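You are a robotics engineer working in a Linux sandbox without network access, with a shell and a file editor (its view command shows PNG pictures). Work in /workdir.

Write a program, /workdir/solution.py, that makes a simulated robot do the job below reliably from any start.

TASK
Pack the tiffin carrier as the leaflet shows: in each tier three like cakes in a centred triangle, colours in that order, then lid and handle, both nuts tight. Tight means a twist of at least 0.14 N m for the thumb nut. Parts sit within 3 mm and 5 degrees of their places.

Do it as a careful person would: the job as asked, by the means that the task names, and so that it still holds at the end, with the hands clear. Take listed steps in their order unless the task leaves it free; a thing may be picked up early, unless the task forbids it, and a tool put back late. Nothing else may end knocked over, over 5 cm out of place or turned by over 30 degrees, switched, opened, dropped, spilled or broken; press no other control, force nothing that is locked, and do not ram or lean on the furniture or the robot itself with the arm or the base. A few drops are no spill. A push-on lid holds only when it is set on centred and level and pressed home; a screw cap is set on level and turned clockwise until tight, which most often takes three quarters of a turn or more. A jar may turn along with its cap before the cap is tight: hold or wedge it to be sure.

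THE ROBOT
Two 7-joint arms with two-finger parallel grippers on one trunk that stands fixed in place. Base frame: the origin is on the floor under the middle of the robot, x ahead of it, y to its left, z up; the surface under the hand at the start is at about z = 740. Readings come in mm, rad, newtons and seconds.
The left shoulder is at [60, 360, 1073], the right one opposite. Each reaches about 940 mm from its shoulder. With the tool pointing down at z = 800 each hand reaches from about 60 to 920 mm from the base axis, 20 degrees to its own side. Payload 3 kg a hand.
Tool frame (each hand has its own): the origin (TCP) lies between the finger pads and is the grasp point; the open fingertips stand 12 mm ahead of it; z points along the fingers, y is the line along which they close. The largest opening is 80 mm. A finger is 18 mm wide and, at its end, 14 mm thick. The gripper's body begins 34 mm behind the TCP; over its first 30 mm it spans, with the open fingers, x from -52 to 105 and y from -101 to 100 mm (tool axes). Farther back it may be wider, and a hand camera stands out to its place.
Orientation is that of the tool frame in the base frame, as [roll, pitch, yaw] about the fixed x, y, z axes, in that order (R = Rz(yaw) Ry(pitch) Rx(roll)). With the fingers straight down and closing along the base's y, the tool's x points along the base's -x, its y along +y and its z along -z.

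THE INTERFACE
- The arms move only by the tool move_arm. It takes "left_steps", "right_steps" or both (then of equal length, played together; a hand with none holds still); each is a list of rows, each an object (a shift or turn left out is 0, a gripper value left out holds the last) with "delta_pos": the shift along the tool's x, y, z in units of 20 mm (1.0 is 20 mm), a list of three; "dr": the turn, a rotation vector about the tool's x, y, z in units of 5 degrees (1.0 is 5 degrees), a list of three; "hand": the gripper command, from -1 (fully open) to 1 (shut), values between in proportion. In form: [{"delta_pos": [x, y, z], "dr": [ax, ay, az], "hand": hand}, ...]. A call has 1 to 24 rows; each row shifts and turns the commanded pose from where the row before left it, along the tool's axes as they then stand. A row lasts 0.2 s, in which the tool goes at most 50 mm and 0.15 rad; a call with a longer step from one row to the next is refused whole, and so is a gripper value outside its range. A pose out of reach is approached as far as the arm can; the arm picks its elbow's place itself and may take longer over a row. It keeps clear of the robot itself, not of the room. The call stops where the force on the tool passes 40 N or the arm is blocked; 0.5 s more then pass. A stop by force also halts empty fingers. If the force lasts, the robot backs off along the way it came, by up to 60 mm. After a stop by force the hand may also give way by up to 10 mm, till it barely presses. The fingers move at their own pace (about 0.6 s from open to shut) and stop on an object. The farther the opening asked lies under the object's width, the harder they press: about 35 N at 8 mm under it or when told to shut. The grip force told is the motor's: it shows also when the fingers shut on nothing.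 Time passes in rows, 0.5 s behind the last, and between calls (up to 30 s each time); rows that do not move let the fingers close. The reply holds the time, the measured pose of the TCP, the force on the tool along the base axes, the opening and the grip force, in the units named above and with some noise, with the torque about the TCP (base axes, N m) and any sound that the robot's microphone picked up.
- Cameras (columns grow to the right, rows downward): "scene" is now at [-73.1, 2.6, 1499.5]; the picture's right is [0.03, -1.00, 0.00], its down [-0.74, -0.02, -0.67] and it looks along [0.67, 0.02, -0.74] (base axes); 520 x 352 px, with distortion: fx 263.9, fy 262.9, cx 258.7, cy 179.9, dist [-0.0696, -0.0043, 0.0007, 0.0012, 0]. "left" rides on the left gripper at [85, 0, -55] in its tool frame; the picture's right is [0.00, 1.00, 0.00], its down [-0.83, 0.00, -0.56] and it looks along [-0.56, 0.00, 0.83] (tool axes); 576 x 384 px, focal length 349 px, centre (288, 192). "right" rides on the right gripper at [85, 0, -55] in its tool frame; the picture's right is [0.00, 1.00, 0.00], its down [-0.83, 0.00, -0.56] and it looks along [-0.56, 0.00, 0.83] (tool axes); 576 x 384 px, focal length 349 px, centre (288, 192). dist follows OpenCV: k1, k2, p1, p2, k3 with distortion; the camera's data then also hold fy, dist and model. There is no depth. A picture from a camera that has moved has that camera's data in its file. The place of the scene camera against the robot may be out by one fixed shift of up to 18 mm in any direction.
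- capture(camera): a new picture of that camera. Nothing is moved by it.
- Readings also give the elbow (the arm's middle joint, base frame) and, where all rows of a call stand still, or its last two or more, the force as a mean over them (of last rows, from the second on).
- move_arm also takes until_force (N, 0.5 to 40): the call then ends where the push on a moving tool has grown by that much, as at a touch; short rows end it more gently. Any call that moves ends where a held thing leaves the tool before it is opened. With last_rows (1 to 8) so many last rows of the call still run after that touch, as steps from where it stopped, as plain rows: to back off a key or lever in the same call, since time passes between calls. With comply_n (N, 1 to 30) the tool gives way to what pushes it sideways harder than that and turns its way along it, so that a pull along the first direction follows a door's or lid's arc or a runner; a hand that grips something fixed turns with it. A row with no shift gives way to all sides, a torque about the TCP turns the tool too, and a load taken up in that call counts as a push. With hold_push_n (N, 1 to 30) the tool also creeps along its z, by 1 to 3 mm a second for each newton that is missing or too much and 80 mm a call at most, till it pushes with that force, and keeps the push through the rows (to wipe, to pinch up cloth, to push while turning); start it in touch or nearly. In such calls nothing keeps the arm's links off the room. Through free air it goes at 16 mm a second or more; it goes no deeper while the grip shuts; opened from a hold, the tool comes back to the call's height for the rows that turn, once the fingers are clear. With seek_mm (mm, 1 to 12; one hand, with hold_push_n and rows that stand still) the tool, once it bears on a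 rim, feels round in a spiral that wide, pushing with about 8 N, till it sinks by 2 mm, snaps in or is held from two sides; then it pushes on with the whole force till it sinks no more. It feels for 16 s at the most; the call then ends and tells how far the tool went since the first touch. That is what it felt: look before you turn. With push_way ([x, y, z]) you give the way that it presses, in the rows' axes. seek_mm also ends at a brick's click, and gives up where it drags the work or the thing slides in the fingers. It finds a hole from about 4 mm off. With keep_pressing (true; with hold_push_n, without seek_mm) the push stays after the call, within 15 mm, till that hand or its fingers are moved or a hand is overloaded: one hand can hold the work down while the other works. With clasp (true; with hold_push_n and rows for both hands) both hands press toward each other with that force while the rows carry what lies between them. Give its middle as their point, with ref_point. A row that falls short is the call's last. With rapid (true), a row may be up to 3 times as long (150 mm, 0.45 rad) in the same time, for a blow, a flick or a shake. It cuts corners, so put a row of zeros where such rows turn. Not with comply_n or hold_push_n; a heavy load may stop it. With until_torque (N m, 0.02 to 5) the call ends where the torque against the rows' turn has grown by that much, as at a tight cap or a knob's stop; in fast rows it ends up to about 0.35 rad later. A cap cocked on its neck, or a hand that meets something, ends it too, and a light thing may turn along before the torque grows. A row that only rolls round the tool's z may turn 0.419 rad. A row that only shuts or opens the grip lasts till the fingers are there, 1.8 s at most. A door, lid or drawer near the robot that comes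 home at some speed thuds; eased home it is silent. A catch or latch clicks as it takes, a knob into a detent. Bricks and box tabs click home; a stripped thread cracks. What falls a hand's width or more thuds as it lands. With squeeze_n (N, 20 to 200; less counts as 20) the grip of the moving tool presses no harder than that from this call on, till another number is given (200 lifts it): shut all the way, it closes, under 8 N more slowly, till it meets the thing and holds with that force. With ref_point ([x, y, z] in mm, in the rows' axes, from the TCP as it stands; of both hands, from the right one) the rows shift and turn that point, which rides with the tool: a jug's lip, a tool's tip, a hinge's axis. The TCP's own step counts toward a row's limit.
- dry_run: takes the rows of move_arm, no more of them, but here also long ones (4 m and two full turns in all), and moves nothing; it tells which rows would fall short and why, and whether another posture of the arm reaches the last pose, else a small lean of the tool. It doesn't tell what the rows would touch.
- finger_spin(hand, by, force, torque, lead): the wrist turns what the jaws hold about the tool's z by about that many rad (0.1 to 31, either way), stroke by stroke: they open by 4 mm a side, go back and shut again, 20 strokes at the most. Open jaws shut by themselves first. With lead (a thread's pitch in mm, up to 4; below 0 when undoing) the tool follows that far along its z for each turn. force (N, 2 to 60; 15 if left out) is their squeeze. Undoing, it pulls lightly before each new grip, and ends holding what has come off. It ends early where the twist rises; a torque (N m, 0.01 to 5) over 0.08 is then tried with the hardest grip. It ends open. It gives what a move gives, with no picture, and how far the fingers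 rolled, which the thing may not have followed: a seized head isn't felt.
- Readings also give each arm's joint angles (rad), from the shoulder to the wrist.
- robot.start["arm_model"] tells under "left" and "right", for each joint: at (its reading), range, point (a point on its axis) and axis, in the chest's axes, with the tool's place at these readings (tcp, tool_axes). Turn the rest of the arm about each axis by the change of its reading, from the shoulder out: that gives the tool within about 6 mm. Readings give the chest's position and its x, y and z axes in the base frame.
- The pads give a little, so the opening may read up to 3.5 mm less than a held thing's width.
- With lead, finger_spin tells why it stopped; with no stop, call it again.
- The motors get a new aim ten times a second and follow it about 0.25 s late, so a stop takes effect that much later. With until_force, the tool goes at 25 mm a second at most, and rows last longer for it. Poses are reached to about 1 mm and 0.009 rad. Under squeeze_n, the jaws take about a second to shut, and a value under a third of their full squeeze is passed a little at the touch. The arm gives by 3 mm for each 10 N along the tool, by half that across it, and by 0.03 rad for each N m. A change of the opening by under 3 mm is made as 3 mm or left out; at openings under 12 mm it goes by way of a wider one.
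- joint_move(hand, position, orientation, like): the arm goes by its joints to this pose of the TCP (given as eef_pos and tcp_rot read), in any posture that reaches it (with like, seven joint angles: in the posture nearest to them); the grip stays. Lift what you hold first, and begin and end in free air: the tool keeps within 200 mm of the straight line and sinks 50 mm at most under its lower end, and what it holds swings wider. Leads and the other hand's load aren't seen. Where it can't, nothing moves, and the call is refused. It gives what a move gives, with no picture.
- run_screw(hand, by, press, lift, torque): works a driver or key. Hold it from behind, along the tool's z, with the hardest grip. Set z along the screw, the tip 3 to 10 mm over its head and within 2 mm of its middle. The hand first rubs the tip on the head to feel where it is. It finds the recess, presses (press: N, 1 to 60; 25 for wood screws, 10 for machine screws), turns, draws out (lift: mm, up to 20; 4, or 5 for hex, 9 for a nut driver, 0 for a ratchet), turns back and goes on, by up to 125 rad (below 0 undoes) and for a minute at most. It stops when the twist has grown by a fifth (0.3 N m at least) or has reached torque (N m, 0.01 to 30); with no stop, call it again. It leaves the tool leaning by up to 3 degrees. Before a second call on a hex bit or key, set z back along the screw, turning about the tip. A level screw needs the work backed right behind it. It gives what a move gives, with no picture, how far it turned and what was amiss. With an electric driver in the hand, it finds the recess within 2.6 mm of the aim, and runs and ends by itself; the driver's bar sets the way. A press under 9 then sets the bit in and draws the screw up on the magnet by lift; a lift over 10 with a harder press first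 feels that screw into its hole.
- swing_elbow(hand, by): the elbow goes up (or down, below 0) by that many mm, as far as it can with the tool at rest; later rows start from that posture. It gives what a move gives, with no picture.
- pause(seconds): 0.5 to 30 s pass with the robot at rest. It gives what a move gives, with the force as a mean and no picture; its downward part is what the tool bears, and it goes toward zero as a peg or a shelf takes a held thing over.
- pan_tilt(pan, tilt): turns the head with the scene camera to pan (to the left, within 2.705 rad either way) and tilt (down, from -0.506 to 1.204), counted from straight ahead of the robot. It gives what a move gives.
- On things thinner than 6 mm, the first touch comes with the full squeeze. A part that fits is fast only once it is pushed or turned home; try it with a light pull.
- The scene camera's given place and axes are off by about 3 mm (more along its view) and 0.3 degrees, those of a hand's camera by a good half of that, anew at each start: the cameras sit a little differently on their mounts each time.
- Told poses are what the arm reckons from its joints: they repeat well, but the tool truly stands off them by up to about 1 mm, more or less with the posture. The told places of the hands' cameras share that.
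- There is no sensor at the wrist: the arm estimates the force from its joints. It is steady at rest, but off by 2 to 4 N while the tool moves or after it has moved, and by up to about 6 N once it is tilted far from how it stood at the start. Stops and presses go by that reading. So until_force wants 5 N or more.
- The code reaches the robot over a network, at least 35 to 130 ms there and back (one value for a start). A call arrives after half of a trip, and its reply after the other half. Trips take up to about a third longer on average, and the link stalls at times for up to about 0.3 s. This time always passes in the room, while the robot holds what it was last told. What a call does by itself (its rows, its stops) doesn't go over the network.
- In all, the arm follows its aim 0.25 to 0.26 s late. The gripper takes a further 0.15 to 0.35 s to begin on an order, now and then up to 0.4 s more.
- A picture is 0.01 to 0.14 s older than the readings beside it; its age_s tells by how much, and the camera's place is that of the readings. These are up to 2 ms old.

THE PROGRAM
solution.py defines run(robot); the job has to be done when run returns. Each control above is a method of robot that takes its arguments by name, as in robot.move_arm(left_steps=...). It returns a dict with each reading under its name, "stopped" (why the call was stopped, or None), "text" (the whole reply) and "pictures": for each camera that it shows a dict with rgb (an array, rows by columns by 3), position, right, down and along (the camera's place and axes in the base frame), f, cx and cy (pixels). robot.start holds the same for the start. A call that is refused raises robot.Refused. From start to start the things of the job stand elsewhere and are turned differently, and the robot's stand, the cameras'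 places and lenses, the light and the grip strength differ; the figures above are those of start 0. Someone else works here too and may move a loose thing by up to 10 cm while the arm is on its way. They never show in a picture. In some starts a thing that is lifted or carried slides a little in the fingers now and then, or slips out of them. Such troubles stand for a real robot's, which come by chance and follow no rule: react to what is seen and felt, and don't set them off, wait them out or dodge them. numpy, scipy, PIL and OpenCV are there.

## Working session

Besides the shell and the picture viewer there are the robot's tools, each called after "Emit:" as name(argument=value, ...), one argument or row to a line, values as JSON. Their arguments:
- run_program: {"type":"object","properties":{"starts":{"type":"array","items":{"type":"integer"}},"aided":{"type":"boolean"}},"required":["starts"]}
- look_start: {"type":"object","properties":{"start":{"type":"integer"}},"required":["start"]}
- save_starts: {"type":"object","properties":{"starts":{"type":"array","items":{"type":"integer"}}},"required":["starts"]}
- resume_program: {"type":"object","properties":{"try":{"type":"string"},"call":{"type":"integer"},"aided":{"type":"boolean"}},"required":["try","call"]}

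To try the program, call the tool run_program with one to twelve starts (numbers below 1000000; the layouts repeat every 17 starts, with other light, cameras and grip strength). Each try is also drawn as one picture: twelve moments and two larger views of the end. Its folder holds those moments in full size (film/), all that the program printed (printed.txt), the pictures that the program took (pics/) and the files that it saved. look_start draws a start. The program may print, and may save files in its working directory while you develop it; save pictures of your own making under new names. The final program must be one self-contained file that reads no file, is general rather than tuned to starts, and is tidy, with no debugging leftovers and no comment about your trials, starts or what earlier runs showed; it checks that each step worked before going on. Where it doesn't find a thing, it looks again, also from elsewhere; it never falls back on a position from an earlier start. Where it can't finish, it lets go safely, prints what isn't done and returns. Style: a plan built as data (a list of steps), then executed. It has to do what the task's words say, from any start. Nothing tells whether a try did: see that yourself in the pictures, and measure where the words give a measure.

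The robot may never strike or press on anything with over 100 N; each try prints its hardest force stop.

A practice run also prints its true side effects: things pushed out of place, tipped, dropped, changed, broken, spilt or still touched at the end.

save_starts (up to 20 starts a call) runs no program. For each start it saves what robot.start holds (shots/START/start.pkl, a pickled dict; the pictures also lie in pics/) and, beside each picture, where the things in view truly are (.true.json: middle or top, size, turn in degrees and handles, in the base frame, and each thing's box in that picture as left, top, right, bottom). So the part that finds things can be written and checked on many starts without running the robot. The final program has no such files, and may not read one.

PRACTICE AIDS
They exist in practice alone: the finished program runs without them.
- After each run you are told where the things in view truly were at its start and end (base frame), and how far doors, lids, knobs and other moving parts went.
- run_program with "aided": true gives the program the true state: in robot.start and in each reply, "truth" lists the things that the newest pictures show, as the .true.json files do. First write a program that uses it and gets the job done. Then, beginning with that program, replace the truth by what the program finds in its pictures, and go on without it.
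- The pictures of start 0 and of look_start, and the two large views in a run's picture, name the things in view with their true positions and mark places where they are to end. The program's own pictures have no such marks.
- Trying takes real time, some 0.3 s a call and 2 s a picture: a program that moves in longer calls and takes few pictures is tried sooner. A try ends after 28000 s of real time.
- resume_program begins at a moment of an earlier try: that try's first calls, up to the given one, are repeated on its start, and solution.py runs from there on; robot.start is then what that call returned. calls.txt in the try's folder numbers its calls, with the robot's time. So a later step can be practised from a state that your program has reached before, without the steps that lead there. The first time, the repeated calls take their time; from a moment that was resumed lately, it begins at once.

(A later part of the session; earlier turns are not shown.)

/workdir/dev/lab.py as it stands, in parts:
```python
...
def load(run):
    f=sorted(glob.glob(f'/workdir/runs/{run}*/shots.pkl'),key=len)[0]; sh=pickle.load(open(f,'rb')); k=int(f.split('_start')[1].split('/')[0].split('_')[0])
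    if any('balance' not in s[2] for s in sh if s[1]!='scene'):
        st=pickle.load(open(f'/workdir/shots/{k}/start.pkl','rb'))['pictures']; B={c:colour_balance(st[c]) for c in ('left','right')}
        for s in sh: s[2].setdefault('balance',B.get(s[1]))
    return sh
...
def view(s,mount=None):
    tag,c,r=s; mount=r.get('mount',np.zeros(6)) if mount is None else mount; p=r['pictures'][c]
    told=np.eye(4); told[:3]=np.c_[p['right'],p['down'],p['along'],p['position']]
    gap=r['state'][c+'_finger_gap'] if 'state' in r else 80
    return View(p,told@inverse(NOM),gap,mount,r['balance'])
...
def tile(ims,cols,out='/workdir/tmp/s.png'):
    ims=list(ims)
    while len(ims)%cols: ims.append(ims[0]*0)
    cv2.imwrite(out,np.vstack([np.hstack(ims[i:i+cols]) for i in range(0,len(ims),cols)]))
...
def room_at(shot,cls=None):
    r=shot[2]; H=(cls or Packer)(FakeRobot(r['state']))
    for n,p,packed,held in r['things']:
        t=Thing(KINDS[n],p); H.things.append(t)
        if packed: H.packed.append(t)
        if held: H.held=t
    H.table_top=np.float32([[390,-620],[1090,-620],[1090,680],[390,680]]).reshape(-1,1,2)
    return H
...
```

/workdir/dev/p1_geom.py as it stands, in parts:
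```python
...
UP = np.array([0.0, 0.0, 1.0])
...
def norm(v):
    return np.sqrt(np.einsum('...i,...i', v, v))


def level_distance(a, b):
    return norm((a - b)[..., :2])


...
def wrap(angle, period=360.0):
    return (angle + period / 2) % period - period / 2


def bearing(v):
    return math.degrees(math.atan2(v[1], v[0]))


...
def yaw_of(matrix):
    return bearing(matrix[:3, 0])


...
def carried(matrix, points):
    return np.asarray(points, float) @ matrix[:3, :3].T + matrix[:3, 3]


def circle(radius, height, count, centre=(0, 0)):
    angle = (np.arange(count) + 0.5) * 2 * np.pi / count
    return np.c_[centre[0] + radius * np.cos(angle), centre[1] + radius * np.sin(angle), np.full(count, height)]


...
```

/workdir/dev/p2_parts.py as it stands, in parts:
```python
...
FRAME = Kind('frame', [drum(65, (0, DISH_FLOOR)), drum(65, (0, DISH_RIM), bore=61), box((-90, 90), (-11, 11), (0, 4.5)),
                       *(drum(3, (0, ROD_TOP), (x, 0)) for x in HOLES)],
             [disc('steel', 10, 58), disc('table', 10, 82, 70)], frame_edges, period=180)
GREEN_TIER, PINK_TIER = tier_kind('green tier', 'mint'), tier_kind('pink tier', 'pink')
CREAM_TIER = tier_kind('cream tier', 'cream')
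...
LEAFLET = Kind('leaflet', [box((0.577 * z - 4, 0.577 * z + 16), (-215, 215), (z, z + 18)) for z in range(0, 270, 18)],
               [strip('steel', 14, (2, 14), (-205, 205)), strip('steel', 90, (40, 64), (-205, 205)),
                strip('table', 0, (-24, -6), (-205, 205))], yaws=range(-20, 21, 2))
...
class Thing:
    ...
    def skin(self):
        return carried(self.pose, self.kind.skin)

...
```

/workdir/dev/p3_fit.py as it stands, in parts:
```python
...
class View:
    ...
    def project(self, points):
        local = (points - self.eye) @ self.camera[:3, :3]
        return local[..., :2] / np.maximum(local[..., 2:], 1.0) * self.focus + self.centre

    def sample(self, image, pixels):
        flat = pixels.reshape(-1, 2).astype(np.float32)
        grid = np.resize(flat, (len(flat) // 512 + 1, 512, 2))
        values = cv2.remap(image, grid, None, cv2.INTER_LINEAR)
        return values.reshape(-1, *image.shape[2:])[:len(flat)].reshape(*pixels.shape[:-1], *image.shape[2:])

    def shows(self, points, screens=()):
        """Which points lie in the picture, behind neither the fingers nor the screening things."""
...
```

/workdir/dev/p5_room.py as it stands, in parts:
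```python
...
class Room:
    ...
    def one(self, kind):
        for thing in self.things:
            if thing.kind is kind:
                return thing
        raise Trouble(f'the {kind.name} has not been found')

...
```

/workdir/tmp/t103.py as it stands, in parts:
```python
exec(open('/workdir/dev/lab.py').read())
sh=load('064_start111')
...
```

```bash
cd /workdir && cat > tmp/t105.py <<'E'
exec(open('/workdir/dev/lab.py').read())
ims=[]
for k in range(102,119):
    sh=load(('064' if k<111 else '067')+'_start%d'%k); H=room_at(sh[9]); L=H.one(LEAFLET)
    ys,zs=np.meshgrid(np.linspace(-225,225,400)[::-1],np.linspace(0,280,280)[::-1])
    P=carried(L.pose,np.stack([0.577*zs,ys,zs],-1).reshape(-1,3))
    best=max((view(s) for s in sh[:8]),key=lambda v:v.shows(P[::50]).mean())
    im=np.clip(best.sample(best.rgb,best.project(P)).reshape(280,400,3)[...,::-1],0,255).astype(np.uint8).copy()
    cv2.putText(im,str(k),(5,20),0,.6,(0,0,255),2); ims.append(im)
tile(ims,5)
E
python3 tmp/t105.py
```

```text
(no output)
```

View /workdir/tmp/s.png

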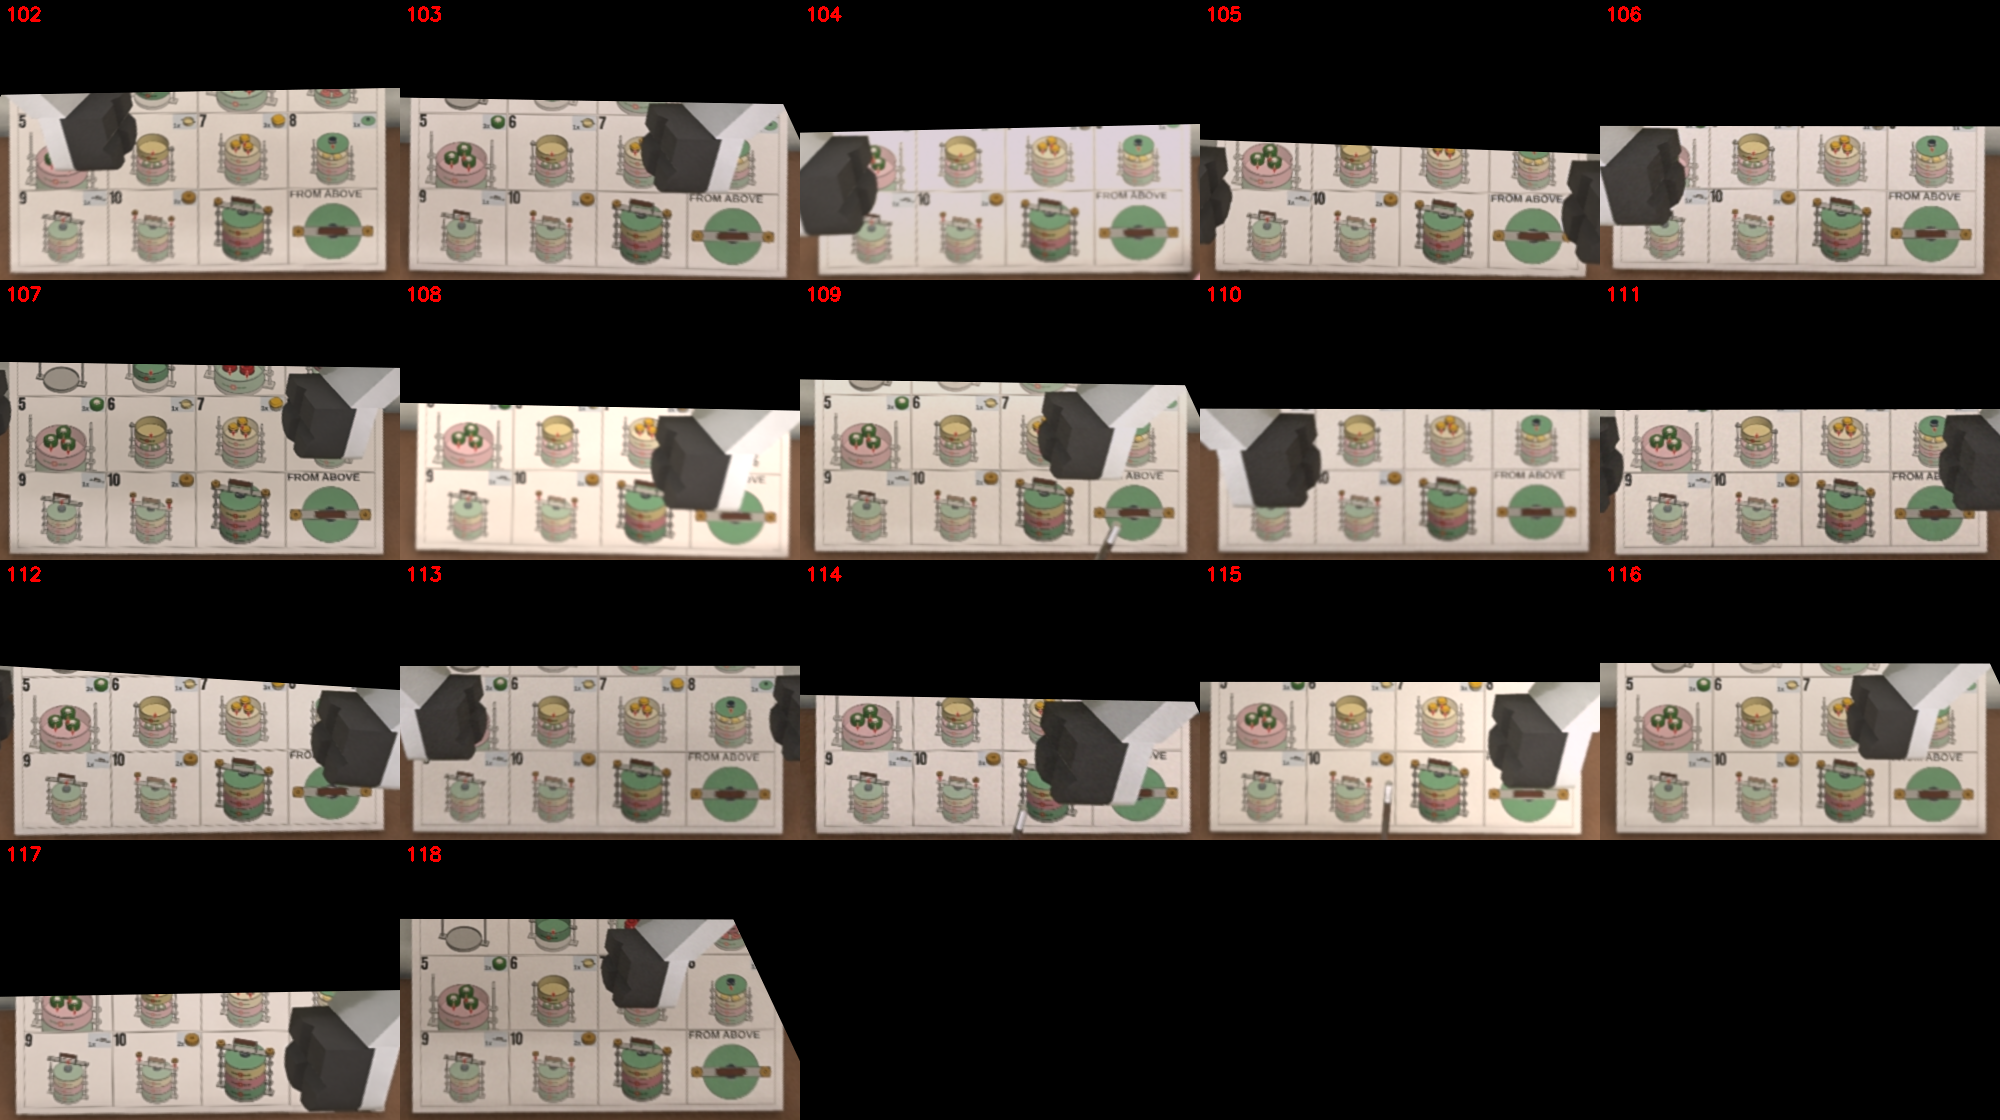

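View /workdir/runs/067_start121/film.png

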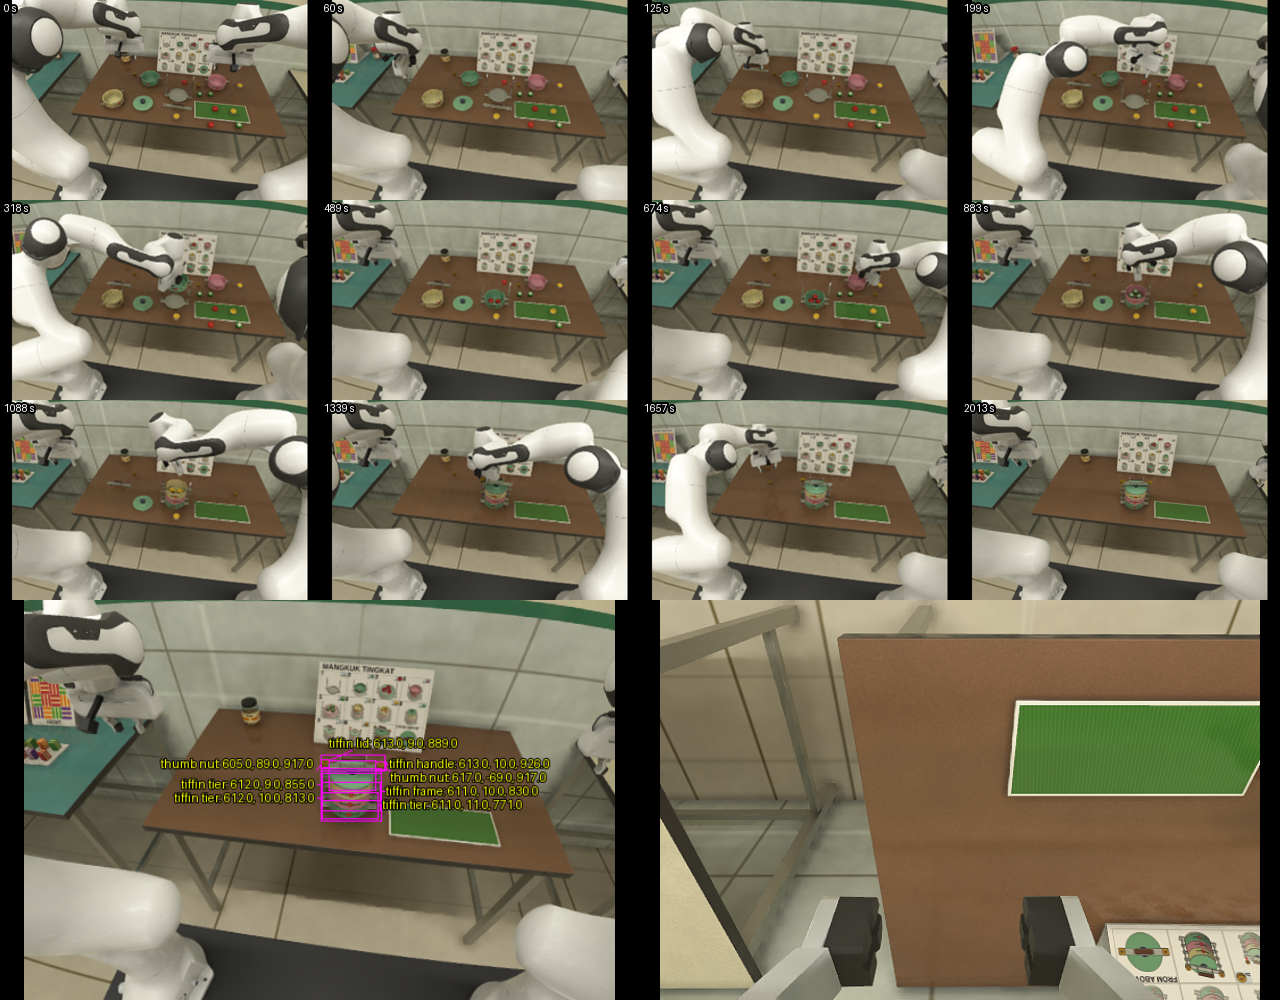

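```bash
cd /workdir && cat > tmp/t106.py <<'E'
exec(open('/workdir/dev/lab.py').read())
ims=[]
for k in range(17):
    st=pickle.load(open(f'/workdir/shots/{k}/start.pkl','rb'))['pictures']['scene']
    xs,ys=np.meshgrid(np.arange(1250,300,-4.),np.arange(900,-900,-4.),indexing='ij')
    P=np.stack([xs,ys,xs*0+740],-1)-st['position']
    c=np.stack([P@np.array(st[a]) for a in('right','down','along')],-1)
    K=np.array([[st['f'],0,st['cx']],[0,st.get('fy',st['f']),st['cy']],[0,0,1]])
    uv=cv2.projectPoints(c.reshape(-1,3),np.zeros(3),np.zeros(3),K,np.array(st['dist']))[0].reshape(*xs.shape,2).astype(np.float32)
    im=cv2.remap(st['rgb'][...,::-1],uv,None,cv2.INTER_CUBIC)
    for s in(360,-360): cv2.circle(im,(int((900-s)/4),int((1250-60)/4)),int(885/4),(0,255,255),1)
    cv2.putText(im,str(k),(5,20),0,.6,(0,0,255),2); ims.append(im)
tile(ims,4)
sh=load('067_start121'); n=len(sh)
print([(i,sh[i][0],sh[i][1]) for i in range(n-14,n)])
E
python3 tmp/t106.py
```

```text
[(152, 'second thumb nut', 'left'), (153, 'second thumb nut', 'left'), (154, 'second thumb nut', 'left'), (155, 'second thumb nut', 'left'), (156, 'second thumb nut', 'left'), (157, 'second thumb nut', 'left'), (158, 'second thumb nut', 'left'), (159, 'second thumb nut', 'left'), (160, 'second thumb nut', 'left'), (161, 'second thumb nut', 'left'), (162, 'second thumb nut', 'left'), (163, 'second thumb nut', 'left'), (164, 'second thumb nut', 'left'), (165, 'second thumb nut', 'left')]
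```

View /workdir/tmp/s.png

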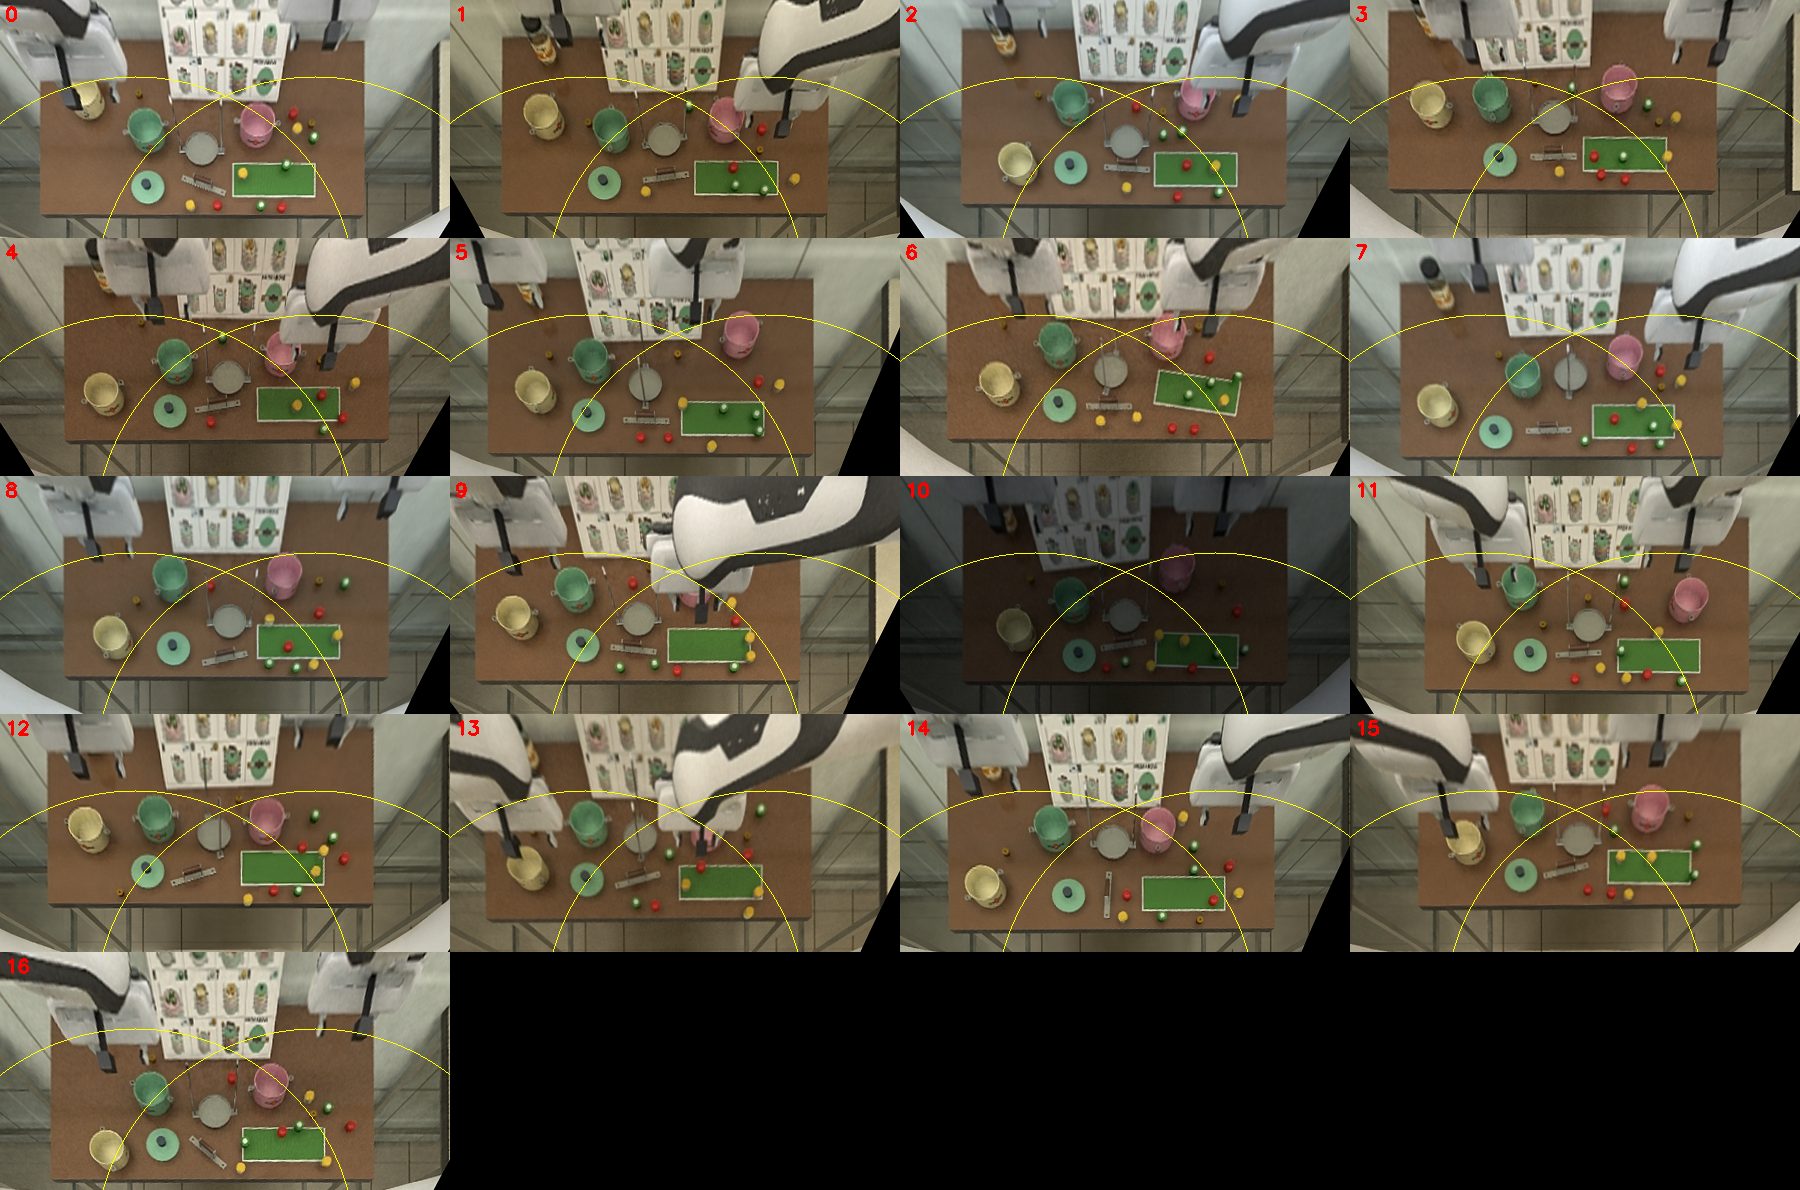

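```bash
cd /workdir && cat > tmp/t107.py <<'E'
exec(open('/workdir/dev/lab.py').read())
sh=load('067_start121'); ims=[]
for i,s in enumerate(sh[:18]):
    v=view(s); H=room_at(sh[9])
    for t in H.things:
        if t.kind is GREEN_TIER and v.shows(t.skin[::20]).mean()>.9:
            c=v.project(t.place+23*UP); h=85*349/norm(t.place-v.eye)
            M=np.array([[1,0,h-c[0]],[0,1,h-c[1]]])*(260/2/h); im=cv2.warpAffine(np.clip(v.rgb[...,::-1],0,255).astype(np.uint8),M,(260,260))[::-1,::-1].copy()
            cv2.putText(im,'%d az %.0f'%(i,wrap(bearing(v.eye-t.place)-yaw_of(t.pose))),(5,20),0,.6,(0,255,255),2); ims.append(im)
for i,s in enumerate(sh):
    if s[0] in('lid','handle') and len(ims)<12:
        v=view(s); t=room_at(s).one(FRAME)
        if norm(t.place-v.eye)>330 and level_distance(t.place,v.eye)>130 and v.shows(t.skin[::20]).mean()>.8:
            c=v.project(t.place+70*UP); h=110*349/norm(t.place-v.eye)
            M=np.array([[1,0,h-c[0]],[0,1,h-c[1]]])*(260/2/h); im=cv2.warpAffine(np.clip(v.rgb[...,::-1],0,255).astype(np.uint8),M,(260,260))[::-1,::-1].copy()
            cv2.putText(im,'%d az %.0f'%(i,wrap(bearing(v.eye-t.place)-yaw_of(t.pose))),(5,20),0,.6,(0,255,255),2); ims.append(im)
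tile(ims,6)
E
python3 tmp/t107.py
```

```text
(no output)
```

View /workdir/tmp/s.png

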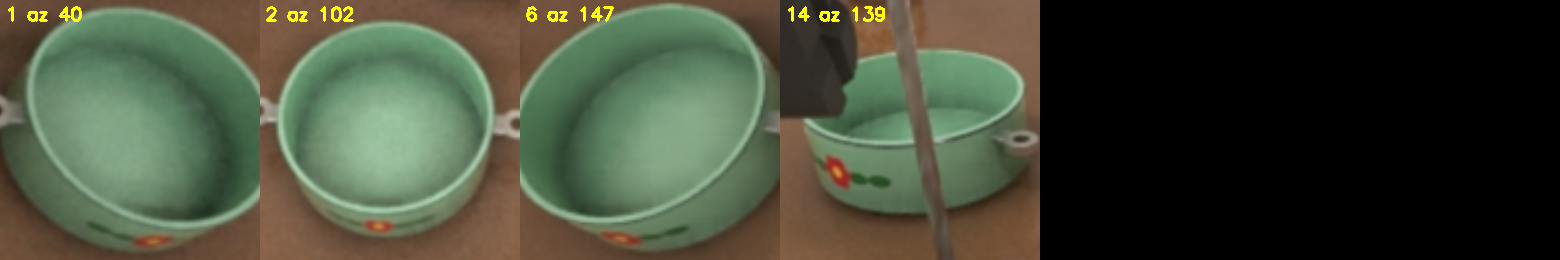

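```bash
cd /workdir && cat > tmp/t107.py <<'E'
exec(open('/workdir/dev/lab.py').read())
ims=[]
for run,kind,lab in(('067_start113',GREEN_TIER,'+90'),('067_start111',CREAM_TIER,'+99'),('067_start118',PINK_TIER,'+104'),('067_start114',GREEN_TIER,'-85'),('067_start114',CREAM_TIER,'-104'),('067_start114',PINK_TIER,'-84')):
    sh=load(run); t=room_at(sh[9]).one(kind)
    v=max((view(s) for s in sh[:18]),key=lambda v:(v.shows(t.skin[::20]).mean()>.9)*(t.place-v.eye)[0])
    c=v.project(t.place+23*UP); h=85*349/norm(t.place-v.eye)
    M=np.array([[1,0,h-c[0]],[0,1,h-c[1]]])*(260/2/h); im=cv2.warpAffine(np.clip(v.rgb[...,::-1],0,255).astype(np.uint8),M,(260,260))[::-1,::-1].copy()
    cv2.putText(im,lab,(5,20),0,.6,(0,255,255),2); ims.append(im)
tile(ims,6)
E
python3 tmp/t107.py
```

```text
(no output)
```

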